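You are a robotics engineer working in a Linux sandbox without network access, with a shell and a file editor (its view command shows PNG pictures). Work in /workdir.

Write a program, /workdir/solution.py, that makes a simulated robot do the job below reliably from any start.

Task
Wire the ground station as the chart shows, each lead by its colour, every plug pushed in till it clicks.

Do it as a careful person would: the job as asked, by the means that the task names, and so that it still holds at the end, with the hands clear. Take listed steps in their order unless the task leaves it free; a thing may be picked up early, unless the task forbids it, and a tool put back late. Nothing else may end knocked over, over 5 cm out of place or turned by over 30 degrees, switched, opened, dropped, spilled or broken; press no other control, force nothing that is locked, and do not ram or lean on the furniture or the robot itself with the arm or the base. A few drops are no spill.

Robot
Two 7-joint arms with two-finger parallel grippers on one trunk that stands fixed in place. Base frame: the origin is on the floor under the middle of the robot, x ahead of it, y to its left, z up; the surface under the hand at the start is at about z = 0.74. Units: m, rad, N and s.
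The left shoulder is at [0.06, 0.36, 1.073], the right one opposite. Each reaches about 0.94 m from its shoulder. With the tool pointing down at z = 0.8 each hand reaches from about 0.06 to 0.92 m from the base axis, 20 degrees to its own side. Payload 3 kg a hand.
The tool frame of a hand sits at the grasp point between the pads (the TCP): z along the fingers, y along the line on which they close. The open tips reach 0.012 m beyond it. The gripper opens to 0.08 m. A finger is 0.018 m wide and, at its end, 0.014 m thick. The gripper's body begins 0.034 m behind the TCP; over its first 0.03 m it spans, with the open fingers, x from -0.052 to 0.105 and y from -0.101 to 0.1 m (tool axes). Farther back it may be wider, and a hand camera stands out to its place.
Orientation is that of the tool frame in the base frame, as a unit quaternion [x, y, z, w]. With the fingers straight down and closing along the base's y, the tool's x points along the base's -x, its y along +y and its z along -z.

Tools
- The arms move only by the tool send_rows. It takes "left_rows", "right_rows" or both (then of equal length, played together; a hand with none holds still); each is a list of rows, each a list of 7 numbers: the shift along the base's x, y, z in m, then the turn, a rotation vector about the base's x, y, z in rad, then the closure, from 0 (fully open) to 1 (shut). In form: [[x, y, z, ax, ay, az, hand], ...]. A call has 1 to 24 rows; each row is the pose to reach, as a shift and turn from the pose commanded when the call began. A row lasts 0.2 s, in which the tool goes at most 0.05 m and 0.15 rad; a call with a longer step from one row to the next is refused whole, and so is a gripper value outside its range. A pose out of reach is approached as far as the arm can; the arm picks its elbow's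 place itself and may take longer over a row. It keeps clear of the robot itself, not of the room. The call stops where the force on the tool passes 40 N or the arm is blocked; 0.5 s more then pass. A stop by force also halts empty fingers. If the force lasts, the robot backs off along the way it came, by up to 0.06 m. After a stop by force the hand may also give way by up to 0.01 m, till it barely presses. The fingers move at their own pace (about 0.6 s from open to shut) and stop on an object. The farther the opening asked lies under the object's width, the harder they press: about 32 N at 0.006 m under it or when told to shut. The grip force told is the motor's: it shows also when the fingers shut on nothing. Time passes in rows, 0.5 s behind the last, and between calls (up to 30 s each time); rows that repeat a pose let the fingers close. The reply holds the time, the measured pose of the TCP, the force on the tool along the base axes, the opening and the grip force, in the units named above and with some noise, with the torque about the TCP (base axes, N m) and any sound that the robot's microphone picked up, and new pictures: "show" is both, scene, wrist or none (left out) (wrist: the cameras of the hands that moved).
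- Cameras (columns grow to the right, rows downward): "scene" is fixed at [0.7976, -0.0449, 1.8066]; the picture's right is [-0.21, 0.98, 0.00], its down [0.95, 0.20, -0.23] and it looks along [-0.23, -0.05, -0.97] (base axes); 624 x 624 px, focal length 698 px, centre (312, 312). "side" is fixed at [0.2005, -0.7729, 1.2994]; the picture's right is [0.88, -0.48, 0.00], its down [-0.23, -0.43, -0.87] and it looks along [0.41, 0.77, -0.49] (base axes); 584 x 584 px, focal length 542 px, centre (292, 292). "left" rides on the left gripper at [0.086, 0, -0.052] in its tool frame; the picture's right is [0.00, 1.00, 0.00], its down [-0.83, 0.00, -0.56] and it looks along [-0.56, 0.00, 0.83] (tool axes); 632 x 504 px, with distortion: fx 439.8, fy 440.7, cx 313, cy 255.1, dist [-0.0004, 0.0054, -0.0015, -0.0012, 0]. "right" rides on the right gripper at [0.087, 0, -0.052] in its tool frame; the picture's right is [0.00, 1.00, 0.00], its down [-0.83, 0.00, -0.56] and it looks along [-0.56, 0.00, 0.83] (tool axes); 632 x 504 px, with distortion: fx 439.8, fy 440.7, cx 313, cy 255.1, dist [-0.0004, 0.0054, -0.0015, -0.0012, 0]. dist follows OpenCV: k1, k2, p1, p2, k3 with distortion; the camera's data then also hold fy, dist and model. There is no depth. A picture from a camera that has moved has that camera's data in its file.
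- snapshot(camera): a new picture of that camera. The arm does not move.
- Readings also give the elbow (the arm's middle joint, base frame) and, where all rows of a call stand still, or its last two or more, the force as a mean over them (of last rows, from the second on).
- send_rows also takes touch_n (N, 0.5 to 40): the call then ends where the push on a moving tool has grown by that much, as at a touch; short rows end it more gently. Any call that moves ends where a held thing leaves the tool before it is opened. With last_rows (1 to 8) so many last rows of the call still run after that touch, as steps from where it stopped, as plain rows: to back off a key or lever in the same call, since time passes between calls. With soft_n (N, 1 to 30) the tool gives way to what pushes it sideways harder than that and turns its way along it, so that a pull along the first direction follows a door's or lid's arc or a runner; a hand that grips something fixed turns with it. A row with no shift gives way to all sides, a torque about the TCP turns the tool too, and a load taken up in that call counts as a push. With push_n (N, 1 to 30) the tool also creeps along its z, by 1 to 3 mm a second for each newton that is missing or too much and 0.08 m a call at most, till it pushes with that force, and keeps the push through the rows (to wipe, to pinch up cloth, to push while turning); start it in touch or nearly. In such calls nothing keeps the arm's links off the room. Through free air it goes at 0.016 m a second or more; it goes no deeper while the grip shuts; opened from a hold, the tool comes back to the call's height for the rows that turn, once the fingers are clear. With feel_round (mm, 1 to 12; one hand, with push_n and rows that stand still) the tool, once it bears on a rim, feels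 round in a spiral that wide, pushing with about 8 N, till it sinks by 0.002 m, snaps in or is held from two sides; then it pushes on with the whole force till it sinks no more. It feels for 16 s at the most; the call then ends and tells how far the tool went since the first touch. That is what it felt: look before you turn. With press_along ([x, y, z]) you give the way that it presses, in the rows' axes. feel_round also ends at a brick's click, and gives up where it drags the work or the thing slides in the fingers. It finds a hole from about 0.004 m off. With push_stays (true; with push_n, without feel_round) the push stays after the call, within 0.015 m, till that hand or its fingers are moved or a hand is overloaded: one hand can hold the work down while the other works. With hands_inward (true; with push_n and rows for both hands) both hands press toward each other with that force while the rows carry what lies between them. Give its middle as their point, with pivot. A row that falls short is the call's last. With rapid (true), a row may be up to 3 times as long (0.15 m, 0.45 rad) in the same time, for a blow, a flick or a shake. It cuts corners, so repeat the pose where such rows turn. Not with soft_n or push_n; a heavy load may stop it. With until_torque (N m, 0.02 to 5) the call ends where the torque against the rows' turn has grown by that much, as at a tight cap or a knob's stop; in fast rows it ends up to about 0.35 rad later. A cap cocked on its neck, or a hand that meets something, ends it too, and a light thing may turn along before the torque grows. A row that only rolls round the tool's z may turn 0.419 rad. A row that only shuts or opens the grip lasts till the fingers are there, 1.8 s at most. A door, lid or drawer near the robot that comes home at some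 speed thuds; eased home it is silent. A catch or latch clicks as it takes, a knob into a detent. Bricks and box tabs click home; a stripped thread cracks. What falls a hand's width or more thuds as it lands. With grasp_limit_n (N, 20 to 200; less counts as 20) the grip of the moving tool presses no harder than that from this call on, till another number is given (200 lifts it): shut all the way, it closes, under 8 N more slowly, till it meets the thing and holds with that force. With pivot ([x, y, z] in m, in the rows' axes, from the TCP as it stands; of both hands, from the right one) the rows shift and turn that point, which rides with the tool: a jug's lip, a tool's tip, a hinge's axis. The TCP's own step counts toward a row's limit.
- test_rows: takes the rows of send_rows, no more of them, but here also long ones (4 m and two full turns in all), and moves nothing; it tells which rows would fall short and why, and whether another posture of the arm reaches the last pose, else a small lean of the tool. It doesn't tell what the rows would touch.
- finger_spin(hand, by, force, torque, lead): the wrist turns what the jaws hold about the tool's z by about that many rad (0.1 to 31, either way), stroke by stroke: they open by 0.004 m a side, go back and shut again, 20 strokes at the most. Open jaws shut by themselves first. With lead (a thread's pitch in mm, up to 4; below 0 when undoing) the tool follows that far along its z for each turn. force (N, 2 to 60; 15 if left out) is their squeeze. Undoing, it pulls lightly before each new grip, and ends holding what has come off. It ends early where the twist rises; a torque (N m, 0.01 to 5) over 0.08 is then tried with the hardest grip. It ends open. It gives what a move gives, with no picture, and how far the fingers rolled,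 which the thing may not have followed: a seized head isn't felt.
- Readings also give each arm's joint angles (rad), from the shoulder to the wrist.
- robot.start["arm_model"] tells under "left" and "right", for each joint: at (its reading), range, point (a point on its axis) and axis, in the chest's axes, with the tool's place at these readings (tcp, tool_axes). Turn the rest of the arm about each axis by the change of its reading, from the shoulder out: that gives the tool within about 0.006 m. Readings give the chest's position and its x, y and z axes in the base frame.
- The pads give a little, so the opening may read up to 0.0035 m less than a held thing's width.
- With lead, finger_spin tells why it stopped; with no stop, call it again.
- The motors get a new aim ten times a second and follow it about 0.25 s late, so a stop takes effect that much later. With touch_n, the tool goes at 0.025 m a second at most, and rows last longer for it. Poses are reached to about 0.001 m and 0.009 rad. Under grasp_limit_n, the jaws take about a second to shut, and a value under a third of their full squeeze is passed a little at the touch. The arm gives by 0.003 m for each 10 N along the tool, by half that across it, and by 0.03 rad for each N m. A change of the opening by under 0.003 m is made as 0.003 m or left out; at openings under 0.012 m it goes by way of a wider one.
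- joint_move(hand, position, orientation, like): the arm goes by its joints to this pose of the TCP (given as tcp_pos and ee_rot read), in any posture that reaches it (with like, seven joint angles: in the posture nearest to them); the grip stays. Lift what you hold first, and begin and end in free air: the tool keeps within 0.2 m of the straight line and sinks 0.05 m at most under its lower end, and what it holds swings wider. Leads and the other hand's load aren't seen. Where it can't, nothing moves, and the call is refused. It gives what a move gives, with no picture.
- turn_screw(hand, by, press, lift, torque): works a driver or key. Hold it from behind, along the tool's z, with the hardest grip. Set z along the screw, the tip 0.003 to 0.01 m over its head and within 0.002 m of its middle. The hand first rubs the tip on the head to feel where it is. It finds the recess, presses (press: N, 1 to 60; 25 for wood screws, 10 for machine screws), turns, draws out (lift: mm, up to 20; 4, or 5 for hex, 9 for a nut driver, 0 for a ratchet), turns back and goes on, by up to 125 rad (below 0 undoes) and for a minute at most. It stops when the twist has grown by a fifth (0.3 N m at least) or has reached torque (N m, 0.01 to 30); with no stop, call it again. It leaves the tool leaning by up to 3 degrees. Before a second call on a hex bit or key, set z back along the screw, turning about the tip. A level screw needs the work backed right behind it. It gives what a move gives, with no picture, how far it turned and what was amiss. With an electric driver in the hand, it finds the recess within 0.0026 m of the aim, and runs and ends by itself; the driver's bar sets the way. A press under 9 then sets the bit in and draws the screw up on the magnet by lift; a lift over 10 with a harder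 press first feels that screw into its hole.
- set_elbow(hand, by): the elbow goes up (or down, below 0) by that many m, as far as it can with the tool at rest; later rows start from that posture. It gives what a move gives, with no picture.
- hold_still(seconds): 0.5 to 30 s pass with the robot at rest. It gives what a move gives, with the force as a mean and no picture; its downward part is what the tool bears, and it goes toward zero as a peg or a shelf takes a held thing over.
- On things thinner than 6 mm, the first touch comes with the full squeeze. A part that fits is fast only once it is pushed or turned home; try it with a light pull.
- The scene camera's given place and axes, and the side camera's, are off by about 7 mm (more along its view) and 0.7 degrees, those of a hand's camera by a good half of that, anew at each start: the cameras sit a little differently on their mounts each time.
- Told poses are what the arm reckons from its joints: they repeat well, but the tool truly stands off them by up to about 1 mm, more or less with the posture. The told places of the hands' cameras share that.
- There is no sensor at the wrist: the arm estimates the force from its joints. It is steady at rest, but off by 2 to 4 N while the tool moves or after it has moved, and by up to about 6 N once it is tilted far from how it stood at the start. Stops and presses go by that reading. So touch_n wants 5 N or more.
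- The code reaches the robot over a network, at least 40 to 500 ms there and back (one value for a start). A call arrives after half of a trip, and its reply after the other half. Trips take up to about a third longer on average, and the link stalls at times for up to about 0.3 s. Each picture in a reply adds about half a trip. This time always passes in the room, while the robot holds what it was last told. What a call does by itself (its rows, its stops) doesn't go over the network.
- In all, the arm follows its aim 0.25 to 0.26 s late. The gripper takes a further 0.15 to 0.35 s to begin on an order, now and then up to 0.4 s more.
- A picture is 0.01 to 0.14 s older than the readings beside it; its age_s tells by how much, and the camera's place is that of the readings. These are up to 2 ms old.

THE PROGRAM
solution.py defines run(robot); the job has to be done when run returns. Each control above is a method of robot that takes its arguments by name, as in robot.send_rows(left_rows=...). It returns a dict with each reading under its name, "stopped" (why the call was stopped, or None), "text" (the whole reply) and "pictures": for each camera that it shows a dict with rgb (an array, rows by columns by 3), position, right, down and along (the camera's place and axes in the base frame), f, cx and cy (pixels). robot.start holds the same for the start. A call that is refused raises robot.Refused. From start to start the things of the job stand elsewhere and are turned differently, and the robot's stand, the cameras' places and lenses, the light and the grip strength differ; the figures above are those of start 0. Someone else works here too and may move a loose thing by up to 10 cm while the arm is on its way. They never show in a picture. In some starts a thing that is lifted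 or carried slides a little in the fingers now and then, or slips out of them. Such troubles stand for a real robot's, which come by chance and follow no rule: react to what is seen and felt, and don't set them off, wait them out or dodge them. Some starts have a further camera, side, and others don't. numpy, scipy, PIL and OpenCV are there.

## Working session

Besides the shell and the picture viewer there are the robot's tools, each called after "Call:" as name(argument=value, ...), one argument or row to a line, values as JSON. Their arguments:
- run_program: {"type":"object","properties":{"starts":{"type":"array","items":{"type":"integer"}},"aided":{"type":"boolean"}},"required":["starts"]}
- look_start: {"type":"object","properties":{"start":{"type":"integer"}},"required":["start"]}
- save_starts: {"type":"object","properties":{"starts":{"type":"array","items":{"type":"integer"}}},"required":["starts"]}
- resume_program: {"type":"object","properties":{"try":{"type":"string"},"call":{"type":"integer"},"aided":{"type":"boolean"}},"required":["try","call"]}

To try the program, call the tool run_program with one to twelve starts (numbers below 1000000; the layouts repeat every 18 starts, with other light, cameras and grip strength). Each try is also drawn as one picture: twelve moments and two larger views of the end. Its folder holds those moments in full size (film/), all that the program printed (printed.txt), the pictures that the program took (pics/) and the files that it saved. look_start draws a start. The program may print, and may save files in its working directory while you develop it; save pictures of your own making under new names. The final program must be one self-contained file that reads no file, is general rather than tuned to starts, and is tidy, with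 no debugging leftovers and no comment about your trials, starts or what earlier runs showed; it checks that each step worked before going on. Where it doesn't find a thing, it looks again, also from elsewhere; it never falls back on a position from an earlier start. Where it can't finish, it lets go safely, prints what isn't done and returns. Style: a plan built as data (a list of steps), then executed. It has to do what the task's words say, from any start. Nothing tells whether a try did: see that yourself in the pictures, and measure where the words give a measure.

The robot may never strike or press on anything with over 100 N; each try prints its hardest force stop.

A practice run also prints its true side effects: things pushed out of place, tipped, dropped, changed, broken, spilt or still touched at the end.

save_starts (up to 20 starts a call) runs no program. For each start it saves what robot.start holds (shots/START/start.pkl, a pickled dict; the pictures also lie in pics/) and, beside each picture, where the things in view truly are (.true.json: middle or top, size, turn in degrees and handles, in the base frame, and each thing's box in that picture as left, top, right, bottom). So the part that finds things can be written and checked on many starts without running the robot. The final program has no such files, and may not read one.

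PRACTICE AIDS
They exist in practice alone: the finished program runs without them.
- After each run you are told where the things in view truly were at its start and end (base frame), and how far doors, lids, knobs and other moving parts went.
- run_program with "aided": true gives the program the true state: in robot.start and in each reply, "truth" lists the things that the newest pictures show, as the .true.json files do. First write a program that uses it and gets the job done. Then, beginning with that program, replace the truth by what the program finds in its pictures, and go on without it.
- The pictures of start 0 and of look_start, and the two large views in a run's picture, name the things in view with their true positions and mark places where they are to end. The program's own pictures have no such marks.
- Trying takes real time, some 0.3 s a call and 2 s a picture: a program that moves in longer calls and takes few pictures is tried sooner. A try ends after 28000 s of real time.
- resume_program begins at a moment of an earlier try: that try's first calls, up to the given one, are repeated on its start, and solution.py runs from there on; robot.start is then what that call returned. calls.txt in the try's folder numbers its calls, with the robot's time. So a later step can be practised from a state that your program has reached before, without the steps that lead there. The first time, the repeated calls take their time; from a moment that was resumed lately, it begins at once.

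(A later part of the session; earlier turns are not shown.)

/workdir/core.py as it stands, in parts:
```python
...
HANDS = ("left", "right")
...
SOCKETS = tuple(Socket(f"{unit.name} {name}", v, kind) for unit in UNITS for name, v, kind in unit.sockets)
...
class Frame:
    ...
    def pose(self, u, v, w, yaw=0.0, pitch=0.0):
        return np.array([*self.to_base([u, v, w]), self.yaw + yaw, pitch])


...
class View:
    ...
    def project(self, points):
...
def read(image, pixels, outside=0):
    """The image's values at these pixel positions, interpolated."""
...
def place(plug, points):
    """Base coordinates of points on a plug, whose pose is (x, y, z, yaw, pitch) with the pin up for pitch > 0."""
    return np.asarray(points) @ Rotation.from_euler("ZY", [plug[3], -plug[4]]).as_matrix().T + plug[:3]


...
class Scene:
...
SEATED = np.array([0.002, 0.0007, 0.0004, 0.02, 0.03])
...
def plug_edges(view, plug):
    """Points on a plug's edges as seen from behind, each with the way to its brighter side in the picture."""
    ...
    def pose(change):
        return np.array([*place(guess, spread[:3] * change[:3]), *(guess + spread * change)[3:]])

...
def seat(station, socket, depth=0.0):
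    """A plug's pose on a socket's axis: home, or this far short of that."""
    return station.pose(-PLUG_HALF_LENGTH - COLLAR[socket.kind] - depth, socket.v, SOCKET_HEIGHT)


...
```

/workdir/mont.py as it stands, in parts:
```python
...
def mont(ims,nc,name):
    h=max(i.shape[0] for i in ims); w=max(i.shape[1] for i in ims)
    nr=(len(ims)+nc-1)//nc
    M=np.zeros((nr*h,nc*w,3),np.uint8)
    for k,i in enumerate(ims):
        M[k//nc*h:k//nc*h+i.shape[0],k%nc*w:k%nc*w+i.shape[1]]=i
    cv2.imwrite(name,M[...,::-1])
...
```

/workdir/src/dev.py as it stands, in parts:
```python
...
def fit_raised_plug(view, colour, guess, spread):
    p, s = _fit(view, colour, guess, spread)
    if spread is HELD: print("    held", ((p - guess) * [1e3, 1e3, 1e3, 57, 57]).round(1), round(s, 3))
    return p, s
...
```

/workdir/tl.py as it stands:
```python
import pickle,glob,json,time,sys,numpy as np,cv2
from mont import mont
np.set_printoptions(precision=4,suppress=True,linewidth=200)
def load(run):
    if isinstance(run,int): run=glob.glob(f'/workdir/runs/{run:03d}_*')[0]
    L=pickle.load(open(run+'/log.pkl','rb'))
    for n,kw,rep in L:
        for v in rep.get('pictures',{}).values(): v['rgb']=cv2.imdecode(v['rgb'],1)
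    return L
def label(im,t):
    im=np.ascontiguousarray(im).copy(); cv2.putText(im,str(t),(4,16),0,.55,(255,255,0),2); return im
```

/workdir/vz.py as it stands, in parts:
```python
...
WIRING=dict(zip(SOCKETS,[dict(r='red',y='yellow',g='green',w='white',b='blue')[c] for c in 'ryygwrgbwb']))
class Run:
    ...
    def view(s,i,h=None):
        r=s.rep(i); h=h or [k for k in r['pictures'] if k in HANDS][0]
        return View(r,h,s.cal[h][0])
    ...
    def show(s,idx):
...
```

Call:
run_program(
  starts=[0,3,15,9],
  aided=true,
)

```text
start 0: the program ran to its end; ended at 581 s after 165 calls; force stops 0; side effects: none; picture: runs/007_start0/film.png
truly, at the start (base frame, m): yellow lead middle [0.43, 0.052, 0.742]; yellow plug middle [0.567, 0.075, 0.746], turned -99.0 degrees; yellow plug middle [0.552, -0.013, 0.746], turned -99.0 degrees; green lead middle [0.496, -0.379, 0.744]; green plug middle [0.595, -0.285, 0.746], turned -66.0 degrees; green plug middle [0.632, -0.368, 0.746], turned -66.0 degrees; white lead middle [0.525, -0.306, 0.743]; white plug middle [0.603, -0.185, 0.746], turned -53.0 degrees; white plug middle [0.661, -0.275, 0.746], turned -58.0 degrees; red lead middle [0.576, 0.157, 0.743]; red plug middle [0.697, 0.201, 0.746], turned -81.0 degrees; red plug middle [0.711, 0.112, 0.746], turned -81.0 degrees; blue lead middle [0.541, -0.202, 0.744]; blue plug middle [0.658, -0.123, 0.746], turned -76.0 degrees; blue plug middle [0.672, -0.217, 0.746], turned -69.0 degrees
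truly, at the end (base frame, m): yellow lead middle [0.599, 0.144, 0.761]; yellow plug middle [0.728, 0.169, 0.782], turned -90.0 degrees; yellow plug middle [0.728, 0.097, 0.782], turned -90.0 degrees; green lead middle [0.603, -0.038, 0.76]; green plug middle [0.726, 0.045, 0.782], turned -90.0 degrees; green plug middle [0.726, -0.127, 0.782], turned -90.0 degrees; white lead middle [0.61, -0.132, 0.762]; white plug middle [0.728, -0.007, 0.782], turned -90.0 degrees; white plug middle [0.728, -0.252, 0.782], turned -90.0 degrees; red lead middle [0.634, 0.102, 0.769]; red plug middle [0.726, 0.221, 0.782], turned -90.0 degrees; red plug middle [0.725, -0.074, 0.782], turned -93.0 degrees; blue lead middle [0.6, -0.25, 0.761]; blue plug middle [0.726, -0.179, 0.782], turned -90.0 degrees; blue plug middle [0.725, -0.304, 0.783], turned -90.0 degrees
real 587s cpu 28s; All plugs are in. | robot 580.5

start 3: the program ran to its end; ended at 734 s after 228 calls; force stops 0; side effects: none; picture: runs/007_start3/film.png
truly, at the start (base frame, m): yellow lead middle [0.47, 0.215, 0.743]; yellow plug middle [0.604, 0.18, 0.746], turned -123.0 degrees; yellow plug middle [0.554, 0.105, 0.746], turned -123.0 degrees; green lead middle [0.555, -0.385, 0.743]; green plug middle [0.629, -0.271, 0.746], turned -52.0 degrees; green plug middle [0.685, -0.342, 0.746], turned -52.0 degrees; white lead middle [0.549, -0.158, 0.743]; white plug middle [0.681, -0.115, 0.746], turned -91.0 degrees; white plug middle [0.679, -0.205, 0.746], turned -91.0 degrees; red lead middle [0.536, 0.359, 0.743]; red plug middle [0.673, 0.369, 0.746], turned -105.0 degrees; red plug middle [0.649, 0.282, 0.746], turned -105.0 degrees; blue lead middle [0.542, -0.019, 0.743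]; blue plug middle [0.668, 0.035, 0.746], turned -86.0 degrees; blue plug middle [0.674, -0.055, 0.746], turned -86.0 degrees
truly, at the end (base frame, m): yellow lead middle [0.6, 0.196, 0.759]; yellow plug middle [0.728, 0.219, 0.782], turned -90.0 degrees; yellow plug middle [0.728, 0.147, 0.782], turned -90.0 degrees; green lead middle [0.602, 0.011, 0.76]; green plug middle [0.726, 0.095, 0.782], turned -90.0 degrees; green plug middle [0.725, -0.076, 0.782], turned -92.0 degrees; white lead middle [0.611, -0.078, 0.759]; white plug middle [0.728, 0.043, 0.782], turned -90.0 degrees; white plug middle [0.728, -0.202, 0.782], turned -90.0 degrees; red lead middle [0.619, 0.123, 0.764]; red plug middle [0.726, 0.271, 0.782], turned -90.0 degrees; red plug middle [0.726, -0.025, 0.782], turned -90.0 degrees; blue lead middle [0.568, -0.157, 0.752]; blue plug middle [0.621, 0.012, 0.746], turned -55.0 degrees; blue plug middle [0.726, -0.254, 0.782], turned -90.0 degrees
real 736s cpu 84s; Not wired: POWER 9 V | robot 734.2

start 15: the program ran to its end; ended at 495 s after 147 calls; force stops 1, the hardest at 40 N; side effects: none; picture: runs/007_start15/film.png
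truly, at the start (base frame, m): yellow lead middle [0.457, 0.208, 0.743]; yellow plug middle [0.594, 0.226, 0.746], turned -101.0 degrees; yellow plug middle [0.577, 0.138, 0.746], turned -101.0 degrees; green lead middle [0.381, -0.335, 0.743]; green plug middle [0.48, -0.241, 0.746], turned -66.0 degrees; green plug middle [0.517, -0.323, 0.746], turned -66.0 degrees; white lead middle [0.443, -0.025, 0.743]; white plug middle [0.58, 0.004, 0.746], turned -97.0 degrees; white plug middle [0.567, -0.085, 0.746], turned -97.0 degrees; red lead middle [0.579, 0.351, 0.743]; red plug middle [0.676, 0.432, 0.746], turned -59.0 degrees; red plug middle [0.722, 0.355, 0.746], turned -59.0 degrees; blue lead middle [0.43, 0.006, 0.743]; blue plug middle [0.559, 0.048, 0.746], turned -92.0 degrees; blue plug middle [0.56, -0.042, 0.746], turned -93.0 degrees
truly, at the end (base frame, m): yellow lead middle [0.499, 0.18, 0.759]; yellow plug middle [0.628, 0.219, 0.782], turned -90.0 degrees; yellow plug middle [0.628, 0.147, 0.782], turned -90.0 degrees; green lead middle [0.502, 0.012, 0.76]; green plug middle [0.626, 0.095, 0.782], turned -90.0 degrees; green plug middle [0.626, -0.077, 0.782], turned -90.0 degrees; white lead middle [0.537, -0.071, 0.768]; white plug middle [0.628, 0.043, 0.782], turned 90.0 degrees; white plug middle [0.628, -0.202, 0.782], turned 90.0 degrees; red lead middle [0.521, 0.131, 0.767]; red plug middle [0.626, 0.271, 0.782], turned -91.0 degrees; red plug middle [0.626, -0.025, 0.782], turned -90.0 degrees; blue lead middle [0.515, -0.147, 0.761]; blue plug middle [0.626, -0.129, 0.782], turned -89.0 degrees; blue plug middle [0.626, -0.254, 0.782], turned -90.0 degrees
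real 530s cpu 33s; All plugs are in. | robot 494.6

start 9: the program ran to its end; ended at 626 s after 173 calls; force stops 0; side effects: none; picture: runs/007_start9/film.png
truly, at the start (base frame, m): yellow lead middle [0.425, 0.167, 0.743]; yellow plug middle [0.505, 0.28, 0.746], turned -54.0 degrees; yellow plug middle [0.558, 0.207, 0.746], turned -54.0 degrees; green lead middle [0.4, -0.22, 0.743]; green plug middle [0.535, -0.241, 0.746], turned -118.0 degrees; green plug middle [0.493, -0.321, 0.746], turned -118.0 degrees; white lead middle [0.419, 0.001, 0.744]; white plug middle [0.549, 0.048, 0.746], turned -89.0 degrees; white plug middle [0.55, -0.043, 0.746], turned -89.0 degrees; red lead middle [0.502, 0.443, 0.743]; red plug middle [0.636, 0.416, 0.746], turned -120.0 degrees; red plug middle [0.591, 0.338, 0.746], turned -120.0 degrees; blue lead middle [0.416, 0.007, 0.743]; blue plug middle [0.529, 0.084, 0.746], turned -72.0 degrees; blue plug middle [0.553, -0.001, 0.746], turned -76.0 degrees; wiring chart middle [0.885, 0.175, 0.873], turned -90.0 degrees
truly, at the end (base frame, m): yellow lead middle [0.502, 0.214, 0.758]; yellow plug middle [0.628, 0.269, 0.782], turned -90.0 degrees; yellow plug middle [0.628, 0.197, 0.782], turned -90.0 degrees; green lead middle [0.503, 0.062, 0.759]; green plug middle [0.626, 0.145, 0.782], turned -90.0 degrees; green plug middle [0.626, -0.027, 0.782], turned -90.0 degrees; white lead middle [0.511, -0.028, 0.76]; white plug middle [0.628, 0.093, 0.782], turned -90.0 degrees; white plug middle [0.628, -0.152, 0.782], turned -90.0 degrees; red lead middle [0.519, 0.174, 0.764]; red plug middle [0.626, 0.321, 0.782], turned -90.0 degrees; red plug middle [0.626, 0.025, 0.782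], turned -90.0 degrees; blue lead middle [0.502, -0.127, 0.759]; blue plug middle [0.626, -0.079, 0.782], turned -90.0 degrees; blue plug middle [0.626, -0.204, 0.782], turned -90.0 degrees
real 643s cpu 55s; All plugs are in. | robot 625.3
```

```bash
cd /workdir && cat > tr.py <<'EOF'
import sys,re,glob
for name in sys.argv[1:]:
    name,*rng=name.split(':')
    L=open(glob.glob(f'/workdir/runs/{name}')[0]+'/trace.txt').read().split('\n')
    print('==',name); blocks=[]
    for l in L:
        if re.search(r'\] (WIRE|DRAW_BACK|RESEAT|PLAN|INSPECT 0|Step|All|Not)',l) or not blocks: blocks.append([])
        blocks[-1].append(l)
    for b in blocks:
        t='\n'.join(b); n=int(re.match(r'\[(\d+)',b[0]).group(1))
        if rng and not int(rng[0])<=n<=int(rng[1]): continue
        stops=[l for l in b if '  < ' in l and 'snap' not in l]
        if 'WIRE' in b[0] and t.count('take ->')==1 and t.count('measure_held')==1 and 'push_home -> True' in t and t.count('look_closely')==1 and not stops and not rng:
            g=re.findall(r'G\((.*?)\)\)',t)[-1]; h=re.search(r'held (\[.*)',t).group(1)
            print(b[0].split('] ')[0][1:],b[0].split()[-1],'ok',g,re.sub(r'\s+',' ',h)); continue
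        if 'INSPECT' in b[0]:
            print('INSPECT',' | '.join(re.sub(r'\s+',' ',' '.join(l.split('INSPECT ')[1].replace('[',' ').split()[:4]).replace('True','T').replace('False','F')) for l in b if 'INSPECT' in l)); continue
        for l in b:
            l=re.sub(r'stopped in row (\d+) \((\w)\w+ hand\): (the force on the tool )?',r'\2 row\1 ',l); l=re.sub(r'; the commanded pose.*?(\S+)$',r' \1',l); l=re.sub(r' +',' ',l)
            if 'inspect ->' in l or not l or ('survey' in l and len(l)>150): continue
            print('   ',l[:170])
EOF
python3 tr.py 007_start3
```

```text
== 007_start3
    [7 16.0] PLAN d#9blue d#7blue w#1yellow w#2yellow w#3green w#4white w#6green w#8white w#5red w#0red w#9blue w#7blue i
    [7 16.0] DRAW_BACK #9blue
    [8 18.4] survey -> (#9blue[-67.0 -65.2 5.9 3° -0.9°])
    [8 18.4] choose_grip -> (G(2.1 right [-69.0 -65.3 14.3 3° 3.0°] off2 shift))
    [9 21.9] look_closely -> ([-65.6 -63.0 5.3 4° -2.0°])
    [9 21.9] choose_grip -> (G(2.1 right [-67.6 -63.2 14.3 4° 3.0°] off2 shift))
    [12 28.8] take -> True
    [12 28.8] free_spot -> [-122.8 -167.7 14.3 0° 3.0°]
    [17 43.5] shift -> True
    [17 43.5] DRAW_BACK #7blue
    [18 46.0] survey -> (#7blue[-75.2 29.2 5.3 4° -1.3°])
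    [18 46.0] choose_grip -> (G(2.1 left [-77.2 29.0 15.0 4° 3.0°] off2 shift))
    [19 49.4] look_closely -> ([-71.6 27.1 6.1 4° -1.5°])
    [19 49.4] choose_grip -> (G(2.1 left [-73.6 26.9 15.0 4° 3.0°] off2 shift))
    [22 56.4] take -> True
    [22 56.4] free_spot -> [-122.0 2.0 15.0 -0° 3.0°]
    [27 68.0] shift -> True
27 68.0 #1yellow ok 0.1 left [-138.8 173.8 15.0 -33° 3.0°] off2 D [ 0.3 -0.1 -0. -0.1 1.4] 0.093
38 99.9 #2yellow ok 0.1 left [-188.2 98.7 15.0 -33° 3.0°] off2 D [-1.2 0.2 0.2 -0.2 3.7] 0.093
49 133.9 #3green ok 0.9 right [-112.4 -280.1 15.3 38° 11.0°] off2 D [ 0.5 -0.1 1. 0.5 1.7] 0.094
61 177.9 #4white ok 0.4 right [-63.1 -123.8 14.3 -1° 3.0°] off2 D [-0. -0.3 1.2 0.6 2. ] 0.082
    [73 212.8] WIRE #6green
    [74 215.7] survey -> (#6green[-71.6 -284.0 5.2 -73° -0.9°])
    [74 215.7] choose_grip -> (G(12.3 left [-105.5 -177.6 14.3 -63° 11.0°] off112 shift crowded))
    [74 215.7] look_closely -> ([-71.6 -284.0 5.2 -73° -0.9°])
    [74 215.7] choose_grip -> (G(12.3 left [-105.5 -177.6 14.3 -63° 11.0°] off112 shift crowded))
    [75 221.9] F left [-5.8, 26.9, 0.7]
    [75 221.9] F right [6.9, -26.0, -0.5]
    [75 221.9] take -> False
    [76 223.1] F left [-6.2, 25.4, 0.5]
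    [76 223.1] F right [6.8, -25.1, 0.2]
    [77 224.1] < l row1 changed by as much as was asked (hand on the other arm) None
    [80 234.2] survey -> (#6green[-71.6 -284.0 5.1 -73° -0.1°])
    [80 234.2] choose_grip -> (G(15.8 right [-101.7 -184.6 13.6 -50° 11.0°] off104 shift crowded))
    [81 239.3] look_closely -> ([-70.1 -288.0 5.4 -73° -2.7°])
    [81 239.3] choose_grip -> (G(10.3 right [-103.8 -181.4 12.6 -50° 3.0°] off112 shift crowded))
    [83 246.1] < r row9 changed by as much as was asked None
    [84 247.2] take -> True
    [84 247.2] free_spot -> [-154.1 -113.1 12.6 -50° 3.0°]
    [86 252.9] < r row2 changed by as much as was asked None
    [88 263.0] shift -> True
    [89 265.6] survey -> (#6green[-97.7 -202.7 5.3 -59° -0.0°])
    [89 265.6] choose_grip -> (G(6.1 right [-103.9 -192.4 18.3 -41° 11.0°] off12 D crowded side))
    [90 270.0] look_closely -> ([-95.1 -206.3 5.4 -58° -2.5°])
    [90 270.0] choose_grip -> (G(5.1 right [-101.4 -196.1 14.3 -40° 3.0°] off12 D crowded side))
    [93 277.9] take -> True
    [94 287.2] carry -> True
    [94 287.2] held [ 7.2 -1.1 7.7 -3. 0.4] 0.049
    [94 287.2] measure_held -> [-35.7 -83.1 43.1 0° 4.4°]
    [96 294.6] < r row4 it sank and bears again, or is held from two sides snap
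    [98 303.6] push_home -> True
98 303.6 #8white ok 0.7 right [-66.2 -212.0 14.3 -11° 3.0°] off2 D [-1.7 -0.2 1.5 0.8 4.4] 0.075
109 332.9 #5red ok 0.4 left [-92.7 274.2 15.0 -15° 3.0°] off2 D [ 1.2 0.3 0.2 -0.1 2.8] 0.087
    [121 374.9] WIRE #0red
    [122 377.7] survey -> (#0red[-67.1 348.7 6.0 59° -1.3°])
    [122 377.7] choose_grip -> (G(3.3 left [-68.2 347.0 16.0 -103° 11.0°] off2 shift))
    [123 382.6] look_closely -> ([-67.2 350.3 6.4 59° -2.6°])
    [123 382.6] choose_grip -> (G(3.0 left [-68.2 348.6 15.0 -103° 3.0°] off2 shift))
    [127 395.0] take -> True
    [127 395.0] free_spot -> [-221.9 105.3 15.0 -142° 3.0°]
    [128 397.3] < l row4 changed by as much as was asked None
    [131 401.6] < l row2 changed by as much as was asked None
    [132 402.7] < l row1 changed by as much as was asked None
    [133 411.1] shift -> False
    [134 415.3] survey -> (#0red[-80.2 329.2 6.0 76° -1.4°])
    [134 415.3] choose_grip -> (G(1.0 left [-80.6 327.2 15.0 94° 3.0°] off2 D))
    [135 420.1] look_closely -> ([-80.4 330.6 6.3 75° -4.7°])
    [135 420.1] choose_grip -> (G(1.0 left [-80.9 328.6 15.0 93° 3.0°] off2 D))
    [138 427.3] take -> True
    [140 435.6] carry -> True
    [140 435.6] held [0.6 0.1 0.4 0.7 2.7] 0.102
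    [140 435.6] measure_held -> [-17.6 262.0 49.9 -0° 6.0°]
    [142 442.1] < l row4 it sank and bears again, or is held from two sides snap
    [145 446.4] push_home -> True
145 446.4 #9blue ok 0.9 right [-170.7 -103.4 17.3 -12° 3.0°] off2 D crowded [ 0.2 -0.1 0.4 0.5 0.5] 0.107
    [156 487.1] WIRE #7blue
    [157 489.8] survey -> (#7blue[4.1 -265.1 5.5 1° 1.4°])
    [157 489.8] choose_grip -> (G(5.3 right [-90.3 -252.6 12.6 -17° 3.0°] off96 shift))
    [158 494.5] look_closely -> None
    [159 497.4] survey -> (#7blue[4.1 -265.0 5.5 1° 1.5°])
    [159 497.4] choose_grip -> (G(5.3 right [-90.4 -252.8 12.6 -17° 3.0°] off96 shift))
    [160 502.1] look_closely -> None
    [161 504.9] survey -> (#7blue[4.1 -264.9 5.5 0° 1.5°])
    [161 504.9] choose_grip -> (G(5.3 right [-90.2 -252.0 12.6 -18° 3.0°] off96 shift))
    [162 509.7] look_closely -> None
    [163 512.5] survey -> (#7blue[4.1 -264.7 5.4 1° 1.9°])
    [163 512.5] choose_grip -> (G(5.2 right [-82.6 -254.8 12.6 -17° 3.0°] off88 shift))
    [164 517.2] look_closely -> None
    [165 520.1] survey -> (#7blue[4.2 -265.1 5.5 1° 1.9°])
    [165 520.1] choose_grip -> (G(5.3 right [-90.1 -252.5 12.6 -17° 3.0°] off96 shift))
    [166 524.9] look_closely -> None
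    [166 524.9] Step wire failed: the blue plug didn't go into POWER 9 V
INSPECT 0 T 0.127 1. | 1 T 0.121 3.4 | 2 T 0.108 3.5 | 5 T 0.123 1.6 | 6 T 0.134 2.7 | 7 F 0.001 0.2 | 3 T 0.112 0.6 | 4 T 0.115 1.8 | 8 T 0.1 2.8 | 9 T 0.118 2.
    [171 539.3] PLAN w#7blue i
    [171 539.3] WIRE #7blue
    [172 541.0] survey -> (#7blue[-122.6 3.7 5.3 25° 0.2°])
    [172 541.0] choose_grip -> (G(1.4 right [-133.5 -1.4 14.3 25° 3.0°] off12 D crowded side))
    [173 544.5] look_closely -> ([-119.3 0.6 5.1 23° -0.8°])
    [173 544.5] choose_grip -> (G(0.8 right [-121.2 -0.2 14.3 23° 3.0°] off2 D crowded side))
    [175 549.5] < r row6 changed by as much as was asked None
    [175 549.5] take -> False
    [178 561.7] survey -> (#7blue[-122.0 5.1 5.4 31° 0.3°])
    [178 561.7] choose_grip -> (G(3.4 right [-132.3 -1.0 14.3 31° 3.0°] off12 D crowded side))
    [179 565.1] look_closely -> ([-119.1 2.4 5.0 30° -1.3°])
    [179 565.1] choose_grip -> (G(3.0 right [-125.1 -1.2 14.3 30° 3.0°] off7 D crowded side))
    [181 570.0] < r row6 changed by as much as was asked None
    [181 570.0] take -> False
    [184 582.5] survey -> (#7blue[-121.1 5.8 5.4 33° 0.7°])
    [184 582.5] choose_grip -> (G(5.4 right [-131.1 -0.8 14.3 33° 3.0°] off12 D crowded side))
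    [185 586.0] look_closely -> ([-118.7 2.2 5.2 32° -1.0°])
    [185 586.0] choose_grip -> (G(5.0 right [-124.6 -1.5 14.3 32° 3.0°] off7 D crowded side))
    [187 591.2] < r row7 changed by as much as was asked None
    [187 591.2] take -> False
    [190 603.6] survey -> (#7blue[4.3 -265.1 5.5 1° 2.0°])
    [190 603.6] choose_grip -> (G(5.2 right [-82.8 -256.9 12.6 -13° 3.0°] off88 shift))
    [191 608.2] look_closely -> None
    [192 611.1] survey -> (#7blue[3.9 -265.1 5.5 0° 1.4°])
    [192 611.1] choose_grip -> (G(5.2 right [-83.3 -256.6 12.6 -13° 3.0°] off88 shift))
    [193 615.7] look_closely -> None
    [193 615.7] Step wire failed: the blue plug didn't go into POWER 9 V
INSPECT 0 T 0.128 1.2 | 1 T 0.119 3.7 | 2 T 0.106 3.9 | 5 T 0.134 -1.8 | 6 T 0.137 2.7 | 7 F 0.001 1.9 | 3 T 0.113 0.8 | 4 T 0.114 1.8 | 8 T 0.101 3. | 9 T 0.119 2.3
    [198 629.9] PLAN w#7blue i
    [198 629.9] WIRE #7blue
    [199 631.5] survey -> (#7blue[4.1 -264.9 5.6 0° 1.6°])
    [199 631.5] choose_grip -> (G(5.2 right [-82.9 -256.2 12.6 -13° 3.0°] off88 shift))
    [200 636.0] look_closely -> None
    [201 638.9] survey -> (#7blue[4.0 -265.0 5.5 0° 1.1°])
    [201 638.9] choose_grip -> (G(5.2 right [-83.2 -257.0 12.6 -18° 3.0°] off88 shift))
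    [202 644.3] look_closely -> None
    [203 647.2] survey -> (#7blue[3.9 -264.7 5.6 1° 1.4°])
    [203 647.2] choose_grip -> (G(5.2 right [-83.3 -256.5 12.6 -17° 3.0°] off88 shift))
    [204 652.6] look_closely -> None
    [205 655.4] survey -> (#7blue[3.9 -265.1 5.5 -0° 1.7°])
    [205 655.4] choose_grip -> (G(5.2 right [-83.1 -256.3 12.6 -14° 3.0°] off88 shift))
    [206 660.0] look_closely -> None
    [207 663.1] survey -> (#7blue[3.9 -265.4 5.5 1° 1.6°])
    [207 663.1] choose_grip -> (G(5.2 right [-83.3 -257.0 12.6 -13° 3.0°] off88 shift))
    [208 667.8] look_closely -> None
    [208 667.8] Step wire failed: the blue plug didn't go into POWER 9 V
INSPECT 0 T 0.128 1.2 | 1 T 0.121 3.7 | 2 T 0.106 3.7 | 5 T 0.124 1.3 | 6 T 0.136 3.1 | 7 F 0.001 -0. | 3 T 0.112 1. | 4 T 0.114 2. | 8 T 0.1 3. | 9 T 0.118 2.1
    [213 682.0] PLAN w#7blue i
    [213 682.0] WIRE #7blue
    [214 683.6] survey -> (#7blue[3.7 -265.1 5.5 0° 1.4°])
    [214 683.6] choose_grip -> (G(5.2 right [-83.4 -257.1 12.6 -18° 3.0°] off88 shift))
    [215 688.1] look_closely -> None
    [216 691.0] survey -> (#7blue[3.8 -265.1 5.5 0° 1.3°])
    [216 691.0] choose_grip -> (G(5.2 right [-83.4 -256.6 12.6 -13° 3.0°] off88 shift))
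    [217 695.6] look_closely -> None
    [218 698.4] survey -> (#7blue[4.1 -264.7 5.4 1° 1.6°])
    [218 698.4] choose_grip -> (G(5.2 right [-83.2 -256.8 12.6 -12° 3.0°] off88 shift))
    [219 703.0] look_closely -> None
    [220 705.9] survey -> (#7blue[3.9 -264.9 5.5 0° 1.3°])
    [220 705.9] choose_grip -> (G(5.2 right [-83.3 -256.3 12.6 -13° 3.0°] off88 shift))
    [221 710.7] look_closely -> None
    [222 713.6] survey -> (#7blue[4.0 -265.0 5.4 0° 1.5°])
    [222 713.6] choose_grip -> (G(5.2 right [-83.2 -257.1 12.6 -14° 3.0°] off88 shift))
    [223 718.3] look_closely -> None
    [223 718.3] Step wire failed: the blue plug didn't go into POWER 9 V
INSPECT 0 T 0.13 0.8 | 1 T 0.121 3.3 | 2 T 0.109 3.3 | 5 T 0.123 1. | 6 T 0.136 2.6 | 7 F 0.001 0.1 | 3 T 0.112 0.6 | 4 T 0.113 1.7 | 8 T 0.099 2. | 9 T 0.118 1.1
    [228 734.2] Not wired: POWER 9 V
```

```bash
cd /workdir && python3 tr.py 007_start0 007_start15 007_start9 | cut -c1-150
```

```text
== 007_start0
    [7 19.8] PLAN d#7blue w#5red w#0red w#1yellow w#2yellow w#3green w#6green w#4white w#8white w#9blue w#7blue i
    [7 19.8] DRAW_BACK #7blue
    [8 22.7] survey -> (#7blue[-83.5 -79.5 5.9 14° -0.4°])
    [8 22.7] choose_grip -> (G(2.0 right [-85.4 -79.9 14.8 14° 3.0°] off2 shift))
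    [9 26.9] look_closely -> ([-82.8 -81.3 5.9 14° -2.8°])
    [9 26.9] choose_grip -> (G(2.0 right [-84.8 -81.8 14.8 14° 3.0°] off2 shift))
    [12 34.9] take -> True
    [12 34.9] free_spot -> [-83.6 -128.8 14.8 20° 3.0°]
    [17 47.8] shift -> True
    [17 47.8] WIRE #5red
    [18 50.8] survey -> (#5red[-29.8 154.6 5.9 9° -0.5°])
    [18 50.8] choose_grip -> (G(1.7 left [-41.6 152.8 19.0 9° 11.0°] off12 D))
    [19 54.5] look_closely -> ([-28.3 153.8 6.4 9° -2.4°])
    [19 54.5] choose_grip -> (G(4.7 left [-67.8 147.5 13.3 4° 3.0°] off40 shift))
    [22 62.3] take -> True
    [22 62.3] free_spot -> [-120.0 131.8 13.3 -5° 3.0°]
    [27 75.2] shift -> True
    [28 77.8] survey -> (#5red[-81.6 129.7 6.0 -2° -0.1°])
    [28 77.8] choose_grip -> (G(0.5 right [-83.6 129.8 14.8 -2° 3.0°] off2 D))
    [29 82.3] look_closely -> ([-81.0 128.4 5.9 -2° -1.5°])
    [29 82.3] choose_grip -> (G(0.5 right [-83.0 128.5 14.8 -2° 3.0°] off2 D))
    [32 90.1] take -> True
    [34 102.5] carry -> True
    [34 102.5] held [-0.1 0.2 0.9 -0.1 1.5] 0.113
    [34 102.5] measure_held -> [-18.5 -33.9 49.7 -0° 3.6°]
    [36 109.8] < r row4 it sank and bears again, or is held from two sides snap
    [39 114.9] push_home -> True
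    [39 114.9] WIRE #0red
    [40 117.9] survey -> (#0red[-43.3 241.6 6.0 34° -1.0°])
    [40 117.9] choose_grip -> (G(2.0 left [-53.2 234.9 19.0 16° 11.0°] off12 D))
    [41 122.0] look_closely -> ([-41.8 241.1 6.3 35° -2.3°])
    [41 122.0] choose_grip -> (G(4.9 left [-87.3 208.8 13.3 30° 3.0°] off56 shift))
    [44 130.1] take -> True
    [44 130.1] free_spot -> [-132.3 242.2 13.3 15° 3.0°]
    [48 147.8] shift -> True
    [49 151.2] survey -> (#0red[-93.0 269.0 6.0 57° -0.4°])
    [49 151.2] choose_grip -> (G(1.0 left [-96.9 263.2 15.0 39° 3.0°] off7 D))
    [50 156.6] look_closely -> ([-92.2 268.6 6.3 57° -3.1°])
    [50 156.6] choose_grip -> (G(0.8 left [-93.3 266.9 15.0 39° 3.0°] off2 D))
    [53 164.7] take -> True
    [54 171.1] carry -> True
    [54 171.1] held [-0. 0.2 0.5 0.2 2. ] 0.114
    [54 171.1] measure_held -> [-17.1 262.2 49.7 0° 5.0°]
    [56 179.1] < l row4 it sank and bears again, or is held from two sides snap
    [59 184.2] push_home -> True
59 184.2 #1yellow ok 3.1 left [-188.7 118.9 15.0 -8° 3.0°] off12 D crowded side [ 0.6 0.1 -0.8 -0.2 0.1] 0.094
69 227.1 #2yellow ok 0.3 left [-188.9 29.6 15.0 -34° 3.0°] off2 D [-0.3 0.1 1. -0.2 2.3] 0.109
81 266.8 #3green ok 3.9 right [-152.1 -246.2 17.8 24° 3.0°] off7 D crowded side [ 0.1 -0. 0.1 -0.1 2.1] 0.107
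92 320.6 #6green ok 0.9 right [-108.4 -296.7 14.8 -52° 3.0°] off2 D [0.8 0.2 0.5 0.2 4.3] 0.11
    [104 363.9] WIRE #4white
    [105 367.1] survey -> (#4white[-142.1 -143.3 5.9 38° -0.1°])
    [105 367.1] choose_grip -> (G(5.0 right [-192.8 -182.3 13.1 39° 3.0°] off64 shift))
    [106 371.3] look_closely -> ([-139.6 -143.8 5.9 37° -2.5°])
    [106 371.3] choose_grip -> (G(4.9 right [-184.2 -177.6 13.1 37° 3.0°] off56 shift))
    [109 379.5] take -> True
    [109 379.5] free_spot -> [-234.3 -120.8 13.1 20° 3.0°]
    [111 386.7] < r row3 changed by as much as was asked None
    [113 397.5] shift -> True
    [114 400.7] survey -> (#4white[-180.7 -102.5 5.9 21° -0.1°])
    [114 400.7] choose_grip -> (G(5.5 right [-187.3 -105.0 17.8 3° 3.0°] off7 D crowded side))
    [115 404.7] look_closely -> ([-178.5 -104.3 6.5 23° -1.3°])
    [115 404.7] choose_grip -> (G(4.8 right [-180.3 -105.0 17.8 23° 3.0°] off2 D crowded side))
    [118 413.5] take -> True
    [120 426.3] carry -> True
    [120 426.3] held [ 0.8 -0.1 1.1 -0.1 1.2] 0.095
    [120 426.3] measure_held -> [-20.6 34.3 52.1 -0° 3.4°]
    [122 433.3] < r row4 it sank and bears again, or is held from two sides snap
    [124 442.5] push_home -> True
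124 442.5 #8white ok 0.0 right [-82.7 -234.6 14.8 1° 3.0°] off2 D [-0.3 0.5 0.8 0.4 1.7] 0.077
    [135 476.1] WIRE #9blue
    [136 479.2] survey -> (#9blue[-70.4 -170.6 5.8 0° -1.0°])
    [136 479.2] choose_grip -> (G(0.5 right [-72.4 -170.6 17.8 0° 3.0°] off2 D))
    [137 483.1] look_closely -> ([-66.9 -171.3 5.5 1° -6.5°])
    [137 483.1] choose_grip -> (G(0.6 right [-73.9 -171.4 17.8 1° 3.0°] off7 D))
    [140 491.3] take -> True
    [141 499.7] carry -> True
    [141 499.7] held [-0.3 0.1 3.4 -0.2 -1.1] 0.107
    [141 499.7] measure_held -> [-24.0 -262.8 51.3 -0° 9.6°]
    [143 512.0] < r row4 it sank and bears again, or is held from two sides None
    [144 514.8] held [-0.9 0.2 3.5 0.1 -2. ] 0.107
    [144 514.8] measure_held -> [-23.7 -263.1 51.0 -0° 10.4°]
    [146 522.3] < r row4 it sank and bears again, or is held from two sides snap
    [149 527.3] push_home -> True
149 527.3 #7blue ok 0.0 right [-89.2 -125.7 14.8 -4° 3.0°] off2 D [0.4 0.4 0.6 0.1 0.8] 0.118
INSPECT 0 T 0.123 1.7 | 1 T 0.112 4.9 | 2 T 0.09 2.8 | 5 T 0.146 -1.8 | 6 T 0.143 6. | 7 T 0.108 1.9 | 3 T 0.106 1.5 | 4 T 0.101 2.4 | 8 T 0.09 3. | 9
    [165 580.5] All plugs are in.
== 007_start15
    [8 20.7] PLAN w#9blue w#7blue w#1yellow w#2yellow w#8white w#4white w#3green w#6green w#5red w#0red i
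8 20.7 #9blue ok 0.1 right [-81.4 -50.3 14.1 -2° 3.0°] off2 D [-0.2 -0.2 1. 0.3 1.5] 0.104
20 60.8 #7blue ok 0.2 right [-82.4 40.0 14.1 15° 3.0°] off2 D [ 0.1 -0.2 0.8 0.4 1.2] 0.109
32 99.3 #1yellow ok 0.5 left [-54.0 219.8 16.0 -11° 11.0°] off7 D [ 2.2 0.1 -0.7 0. 2.6] 0.097
43 129.7 #2yellow ok 0.3 left [-66.6 130.4 18.0 -11° 3.0°] off2 D [-0.3 0.4 0.4 -0.1 1.6] 0.11
54 158.9 #8white ok 0.7 right [-79.9 -120.3 14.1 -20° 3.0°] off2 D crowded side [-1.6 -0.1 1.4 0.5 5.3] 0.072
    [64 198.2] WIRE #4white
    [65 200.7] survey -> (#4white[-70.9 -66.4 5.1 59° -0.4°])
    [65 200.7] choose_grip -> (G(5.6 right [-98.6 -114.4 12.4 31° 3.0°] off56 shift))
    [66 205.5] look_closely -> ([-71.1 -68.0 5.2 59° -1.9°])
    [66 205.5] choose_grip -> (G(5.6 right [-96.1 -108.9 12.4 37° 3.0°] off48 shift))
    [68 211.8] < r row9 passed its limit at 40 N (the readings are from after the stop) None
    [69 213.1] take -> True
    [69 213.1] free_spot -> [-125.7 -40.3 12.4 -2° 3.0°]
    [73 230.4] shift -> True
    [74 232.9] survey -> (#4white[-84.1 -26.4 5.0 32° -1.0°])
    [74 232.9] choose_grip -> (G(0.3 left [-85.8 -27.5 15.0 32° 3.0°] off2 D))
    [75 236.7] look_closely -> ([-83.4 -28.4 6.4 31° -4.2°])
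    [75 236.7] choose_grip -> (G(0.3 left [-85.1 -29.5 15.0 31° 3.0°] off2 D))
    [78 243.9] take -> True
    [79 251.4] carry -> True
    [79 251.4] held [-1.6 0. 1.9 0.1 1.4] 0.077
    [79 251.4] measure_held -> [-17.0 34.4 48.6 -0° 5.8°]
    [81 258.0] < l row4 it sank and bears again, or is held from two sides snap
    [84 262.6] push_home -> True
84 262.6 #3green ok 0.4 right [-160.8 -250.0 14.1 25° 3.0°] off2 D [ 0.5 -0.1 1. 0.1 1.2] 0.097
96 308.0 #6green ok 0.5 right [-126.9 -293.1 17.1 -71° 3.0°] off2 D [-1.4 -0. 0.7 -0.3 1.3] 0.106
    [108 348.9] WIRE #5red
    [110 354.3] survey -> (#5red[82.0 346.7 5.9 30° -1.3°])
    [110 354.3] choose_grip -> (G(7.0 left [-73.4 297.9 14.3 12° 11.0°] off168 shift))
    [111 361.0] look_closely -> ([82.4 346.8 5.8 31° -2.4°])
    [111 361.0] choose_grip -> (G(7.0 left [-73.5 297.8 14.3 13° 11.0°] off168 shift))
    [114 373.8] take -> True
    [114 373.8] free_spot -> [-275.9 187.0 14.3 13° 11.0°]
    [118 395.9] shift -> True
    [119 398.5] survey -> (#5red[-121.9 246.9 5.9 43° -0.0°])
    [119 398.5] choose_grip -> (G(0.6 left [-123.3 245.5 15.0 43° 3.0°] off2 D))
    [120 402.2] look_closely -> ([-121.1 247.3 6.2 44° -2.6°])
    [120 402.2] choose_grip -> (G(0.2 left [-122.5 245.9 15.0 44° 3.0°] off2 D))
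    [123 409.5] take -> True
    [125 426.5] carry -> True
    [125 426.5] held [-0.2 -0.1 1.5 0.1 2.7] 0.104
    [125 426.5] measure_held -> [-16.8 -33.5 48.9 -0° 3.9°]
    [127 433.3] < l row4 it sank and bears again, or is held from two sides snap
    [130 437.9] push_home -> True
130 437.9 #0red ok 1.0 left [-96.0 338.9 15.0 88° 3.0°] off2 D [ 0.1 -0. 1.8 0.2 2.6] 0.101
INSPECT 0 T 0.13 1.4 | 1 T 0.116 4.2 | 2 T 0.096 3.1 | 5 T 0.114 1.9 | 6 T 0.137 2.2 | 7 T 0.127 2. | 3 T 0.11 1.7 | 4 T 0.108 3. | 8 T 0.101 2.8 | 9 
    [147 494.6] All plugs are in.
== 007_start9
    [7 18.4] PLAN w#9blue w#7blue w#2yellow w#1yellow w#8white w#4white w#3green w#6green w#5red w#0red i
7 18.4 #9blue ok 0.1 right [-88.6 -60.1 14.9 14° 3.0°] off2 D [-0.1 0.3 0.3 0.2 5.5] 0.108
19 58.0 #7blue ok 1.0 right [-110.0 20.7 17.9 40° 3.0°] off2 D [-0.2 0.2 1.1 0.4 1.2] 0.116
31 95.2 #2yellow ok 0.3 left [-89.0 143.6 15.0 36° 3.0°] off7 D [0.8 0.2 1. 0.4 2.6] 0.092
42 126.8 #1yellow ok 0.1 left [-137.8 220.2 15.0 34° 3.0°] off2 D [-0.3 -0.1 0.5 0.4 1.5] 0.111
53 160.2 #8white ok 0.1 right [-94.2 -101.5 14.9 1° 3.0°] off2 D [ 0.1 0. -0. 0.1 3.6] 0.08
64 195.0 #4white ok 0.1 left [-93.6 -11.5 15.0 10° 3.0°] off2 D [-0.1 0.4 1.2 0.2 2.4] 0.091
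75 228.3 #3green ok 0.5 right [-106.6 -299.1 14.9 -28° 3.0°] off2 D [0.2 0.1 1.7 0.2 2. ] 0.091
    [87 275.4] WIRE #6green
    [88 278.4] survey -> (#6green[-161.4 -303.9 5.9 -83° -0.3°])
    [88 278.4] choose_grip -> (G(0.5 right [-162.3 -297.0 14.9 -83° 3.0°] off7 D))
    [89 283.5] look_closely -> ([-160.1 -306.0 5.9 -83° -2.9°])
    [89 283.5] choose_grip -> (G(0.3 right [-160.3 -304.0 14.9 -83° 3.0°] off2 D))
    [92 291.0] take -> True
    [94 306.2] carry -> True
    [94 306.2] held [ 0.1 -0.1 0.5 -0.9 1.6] 0.099
    [94 306.2] measure_held -> [-17.9 -84.9 50.3 -0° 4.8°]
    [96 320.1] < r row4 it sank and bears again, or is held from two sides None
    [97 322.8] held [ 0.1 -0.2 0.3 -0.2 -0.6] 0.096
    [97 322.8] measure_held -> [-18.0 -85.1 51.2 -0° 5.5°]
    [99 330.0] < r row4 it sank and bears again, or is held from two sides snap
    [102 334.8] push_home -> True
102 334.8 #5red ok 0.8 left [-50.3 280.7 19.0 -30° 11.0°] off2 D [-0.2 -0. 1.4 -0.4 2.8] 0.116
    [114 378.8] WIRE #0red
    [115 381.8] survey -> (#0red[-8.5 345.4 6.0 56° -0.5°])
    [115 381.8] choose_grip -> (G(16.5 left [-96.8 222.0 14.3 24° 11.0°] off152 shift crowded side))
    [116 388.5] look_closely -> ([-7.3 344.6 5.9 56° -2.9°])
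    [116 388.5] choose_grip -> (G(16.5 left [-96.3 221.9 14.3 28° 11.0°] off152 shift crowded side))
    [118 399.5] < l row10 changed by as much as was asked None
    [118 399.5] take -> False
    [121 412.7] survey -> (#0red[-13.8 336.5 5.9 59° -1.3°])
    [121 412.7] choose_grip -> (G(14.5 left [-112.7 202.3 13.3 18° 3.0°] off168 shift crowded side))
    [122 419.7] look_closely -> ([-13.4 335.8 5.9 60° -2.6°])
    [122 419.7] choose_grip -> (G(14.1 left [-112.7 202.1 13.3 15° 3.0°] off168 shift crowded side))
    [124 431.2] < l row10 changed by as much as was asked None
    [124 431.2] take -> False
    [127 444.4] survey -> (#0red[-21.6 320.5 5.8 63° -0.9°])
    [127 444.4] choose_grip -> (G(15.9 left [-124.5 190.8 13.3 13° 3.0°] off168 shift crowded side))
    [128 450.9] look_closely -> ([-20.7 319.5 5.9 63° -2.4°])
    [128 450.9] choose_grip -> (G(15.5 left [-124.5 190.2 14.3 13° 11.0°] off168 shift crowded side))
    [130 462.1] < l row9 changed by as much as was asked None
    [130 462.1] take -> False
    [133 475.2] survey -> (#0red[-23.6 316.5 6.0 58° -1.0°])
    [133 475.2] choose_grip -> (G(16.8 left [-100.8 215.0 14.3 31° 11.0°] off128 shift crowded side))
    [134 481.8] look_closely -> ([-22.8 315.9 5.8 58° -2.1°])
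    [134 481.8] choose_grip -> (G(16.3 left [-100.8 215.2 14.3 31° 11.0°] off128 shift crowded side))
    [137 494.0] take -> True
    [137 494.0] free_spot -> [-238.0 135.3 14.3 31° 11.0°]
    [141 513.7] shift -> True
    [142 516.5] survey -> (#0red[-128.3 198.7 5.9 23° -0.3°])
    [142 516.5] choose_grip -> (G(7.0 left [-248.1 101.7 13.3 64° 3.0°] off160 shift))
    [143 520.4] look_closely -> ([-127.4 197.9 6.3 23° -2.6°])
    [143 520.4] choose_grip -> (G(6.0 left [-138.4 193.2 18.0 5° 3.0°] off12 D crowded side))
    [145 526.0] < l row6 changed by as much as was asked None
    [145 526.0] take -> False
    [147 536.1] Step wire failed: the red plug didn't go into RECEIVER DC IN
INSPECT 0 F -0.0 -0.1 | 1 T 0.12 4.1 | 2 T 0.101 3.1 | 5 T 0.133 -1.1 | 6 T 0.129 1.5 | 7 T 0.106 1.6 | 3 T 0.108 1.9 | 4 T 0.117 3.4 | 8 T 0.098 3.1 
    [152 550.9] PLAN w#0red i
    [152 550.9] WIRE #0red
    [153 552.9] survey -> (#0red[-128.4 198.9 6.0 24° 0.0°])
    [153 552.9] choose_grip -> (G(6.0 left [-248.3 101.9 13.3 65° 3.0°] off160 shift))
    [154 556.6] look_closely -> ([-127.0 198.1 6.3 24° -2.9°])
    [154 556.6] choose_grip -> (G(6.0 left [-248.1 102.0 13.3 65° 3.0°] off160 shift))
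    [156 561.0] take -> False
    [159 571.9] survey -> (#0red[-128.4 198.6 5.9 24° 0.1°])
    [159 571.9] choose_grip -> (G(7.5 left [-134.8 195.8 15.0 6° 3.0°] off7 D crowded side))
    [160 576.1] look_closely -> ([-127.2 197.8 6.2 24° -1.7°])
    [160 576.1] choose_grip -> (G(6.1 left [-129.0 197.0 18.0 6° 3.0°] off2 D crowded side))
    [163 584.7] take -> True
    [164 593.1] carry -> True
    [164 593.1] held [ 0.7 0.1 0. -0.1 2. ] 0.111
    [164 593.1] measure_held -> [-17.7 262.4 53.5 0° 3.3°]
    [166 600.2] < l row4 it sank and bears again, or is held from two sides snap
    [168 609.1] push_home -> True
INSPECT 0 T 0.13 1.8 | 1 T 0.121 4.1 | 2 T 0.101 2.9 | 5 T 0.132 -0.7 | 6 T 0.131 1.7 | 7 T 0.108 2.1 | 3 T 0.108 1.3 | 4 T 0.118 2.6 | 8 T 0.096 3. |
    [173 625.3] All plugs are in.
```

```bash
cd /workdir && cat > m4.py <<'EOF'
from vz import *
R=Run('007_start0'); R.show([143,146]); 
R9=Run('007_start9'); R9.show([96,99,118,124,145,156])
R3=Run('007_start3'); R3.show([128,131,175,181])
print(''.join(l for l in open(R.d+'/trace.txt') if 'INSPECT' in l))
ims=[]
e=[e for e in R.E if e[0]=='inspect'][0]
idx=[i for i in range(e[1],e[2]) if R.L[i][2].get('pictures')]
for i,groups in zip(idx,((SOCKETS[:3], SOCKETS[5:8]), (SOCKETS[3:5], SOCKETS[8:]))):
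    for h,g in zip(HANDS,groups):
        v=R.view(i,h); im=cv2.resize(v.rgb,None,fx=2,fy=2,interpolation=cv2.INTER_CUBIC)
        for s in g:
            home=seat(R.st[h],s); p,_=fit_raised_plug(v,WIRING[s],home,SEATED)
            for pl,c in ((home,(255,0,255)),(p,(0,255,255))):
                for q in v.project(place(pl,plug_edges(v,pl)[0]))[::2]: cv2.circle(im,tuple(np.round(2*q+0.5).astype(int).tolist()),1,c,-1)
        ims.append(im[::-1,::-1][250:700,200:1064])
mont(ims,2,'v/w.png')
EOF
python3 m4.py | cut -c1-175 | sed 's/ q \[.*//; s/stopped in row//'
```

```text
143 send_rows {'push_n': 24.0, 'feel_round': 4, 'press_along': [0.9999995257039874, -0.0009739567752719619, 0.0], 'right_rows': 4} 512.0  4 (right hand): it sank
     right [ -22.3 -262.6   52.9] [-0.2  6.3] last row [0. 0. 0. 0. 0. 0. 1.] F [-2.0, -1.0, -2.4] w 0.0116
     {'the right tool went since the first touch': [0.0038, 0.0001, 0.0018], ' 4 (right hand)': 'it sank and bears again, or is held from two sides; the commande
146 send_rows {'push_n': 24.0, 'feel_round': 4, 'press_along': [0.9999995257039874, -0.0009739567752719619, 0.0], 'right_rows': 4} 522.3  4 (right hand): it sank
     right [ -18.8 -262.5   51.8] [-0.3  8.9] last row [0. 0. 0. 0. 0. 0. 1.] F [-2.7, 0.0, -1.9] w 0.0116
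     {'the right tool went since the first touch': [0.0074, 0.0001, 0.0006], ' 4 (right hand)': 'it sank and bears again, or is held from two sides; the commande
96 send_rows {'push_n': 24.0, 'feel_round': 4, 'press_along': [0.9999999725992151, -0.00023409734918159803, 0.0], 'right_rows': 4} 320.1  4 (right hand): it sank
     right [-16.4 -86.1  51. ] [0.5 3.8] last row [0. 0. 0. 0. 0. 0. 1.] F [5.3, 1.4, -4.2] w 0.0118
     {'the right tool went since the first touch': [0.0055, -0.0008, 0.0016], ' 4 (right hand)': 'it sank and bears again, or is held from two sides; the command
99 send_rows {'push_n': 24.0, 'feel_round': 4, 'press_along': [0.9999999725992151, -0.00023409734918159803, 0.0], 'right_rows': 4} 330.0  4 (right hand): it sank
     right [-14.5 -85.5  51. ] [-0.  3.] last row [0. 0. 0. 0. 0. 0. 1.] F [-1.3, -0.7, -1.2] w 0.0118
     {'the right tool went since the first touch': [0.0072, 0.0002, 0.0011], ' 4 (right hand)': 'it sank and bears again, or is held from two sides; the commande
118 send_rows {'touch_n': 7, 'left_rows': 10} 399.5  10 (left hand): the force on the tool changed by as much as was asked; the  
     left [-95.8 221.5  17.6] [28. 11.] last row [ 0.0113 -0.0212 -0.0657  0.      0.      0.      0.7375] F [-3.0, 1.5, 3.3] w 0.0207
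     {' 10 (left hand)': "the force on the tool changed by as much as was asked; the commanded pose now lies on the row's line, as far along as the tool got"}
124 send_rows {'touch_n': 7, 'left_rows': 10} 431.2  10 (left hand): the force on the tool changed by as much as was asked; the  
     left [-112.3  202.3   16.7] [14.9  3. ] last row [ 0.0061 -0.0232 -0.0667  0.      0.      0.      0.7375] F [-1.5, 2.4, 3.1] w 0.0204
     {' 10 (left hand)': "the force on the tool changed by as much as was asked; the commanded pose now lies on the row's line, as far along as the tool got"}
145 send_rows {'touch_n': 7, 'left_rows': 9} 526.0  6 (left hand): the force on the tool changed by as much as was asked; the c 
     left [-140.4  215.4   25.4] [5.3 2.9] last row [ 0.0023 -0.0239 -0.062   0.      0.      0.      0.6375] F [-2.3, -0.4, 0.2] w 0.0292
     {' 6 (left hand)': "the force on the tool changed by as much as was asked; the commanded pose now lies on the row's line, as far along as the tool got"}
156 send_rows {'touch_n': 7, 'left_rows': 9} 561.0  
     left [-248.   101.7   80.8] [64.3  2.9] last row [ 0.      0.     -0.0667  0.      0.      0.      0.8   ] F [-0.7, 1.6, 0.4] w 0.0163
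     {'left hand out of reach, approached as far as the arm can': 'row 1 (row 1: joint 1, 7 at its end (1 is at the shoulder); short by 0.012 m and 0.0 rad)'}
128 send_rows {'touch_n': 10, 'left_rows': 24} 397.3  4 (left hand): the force on the tool changed by as much as was asked; the c 
     left [-79.8 329.1  17.2] [-101.9    3.5] last row [-0.1348 -0.2133  0.02    0.     -0.     -0.5901  1.    ] F [0.4, 2.5, -0.1] w 0.0117
     {' 4 (left hand)': "the force on the tool changed by as much as was asked; the commanded pose now lies on the row's line, as far along as the tool got"}
131 send_rows {'touch_n': 8, 'left_rows': 19} 401.6  2 (left hand): the force on the tool changed by as much as was asked; the c 
     left [-79.7 329.1  27.4] [-102.1    3.4] last row [0.     0.     0.204  0.     0.     0.     0.6375] F [-0.7, -0.2, -0.5] w 0.0287
     {' 2 (left hand)': "the force on the tool changed by as much as was asked; the commanded pose now lies on the row's line, as far along as the tool got"}
175 send_rows {'touch_n': 7, 'right_rows': 9} 549.5  6 (right hand): the force on the tool changed by as much as was asked; the  
     right [-110.2  -17.8   27.9] [22.9  3.1] last row [-0.0093  0.0221 -0.065   0.      0.      0.      0.7   ] F [0.8, -0.6, 4.8] w 0.0238
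     {' 6 (right hand)': "the force on the tool changed by as much as was asked; the commanded pose now lies on the row's line, as far along as the tool got"}
181 send_rows {'touch_n': 7, 'right_rows': 10} 570.0  6 (right hand): the force on the tool changed by as much as was asked; the  
     right [-111.   -19.8   27.4] [30.5  2.9] last row [-0.0121  0.0207 -0.065   0.      0.      0.      0.7   ] F [0.7, -0.9, 3.3] w 0.024
     {' 6 (right hand)': "the force on the tool changed by as much as was asked; the commanded pose now lies on the row's line, as far along as the tool got"}
[162 567.4] INSPECT 0 True 0.123 [ 1.7  0.   0.1  0.1 -0.8]
[162 567.4] INSPECT 1 True 0.112 [ 4.9 -0.   0.1  0.   4.5]
[162 567.4] INSPECT 2 True 0.09 [ 2.8  0.1  0.  -0.9 -1.9]
[162 567.4] INSPECT 5 True 0.146 [-1.8 -0.5  4.  -0.8 -3.6]
[162 567.4] INSPECT 6 True 0.143 [ 6.  -0.2 -5.2 -0.1  1.3]
[162 567.4] INSPECT 7 True 0.108 [ 1.9  0.1 -0.3  0.2 -2.7]
[163 571.9] INSPECT 3 True 0.106 [ 1.5  0.1  0.   0.3 -1. ]
[163 571.9] INSPECT 4 True 0.101 [ 2.4 -0.   0.1  0.  -1.3]
[163 571.9] INSPECT 8 True 0.09 [ 3.   0.2  0.1  0.1 -1.5]
[163 571.9] INSPECT 9 True 0.116 [ 2.4 -0.  -0.   0.  -2.2]
```

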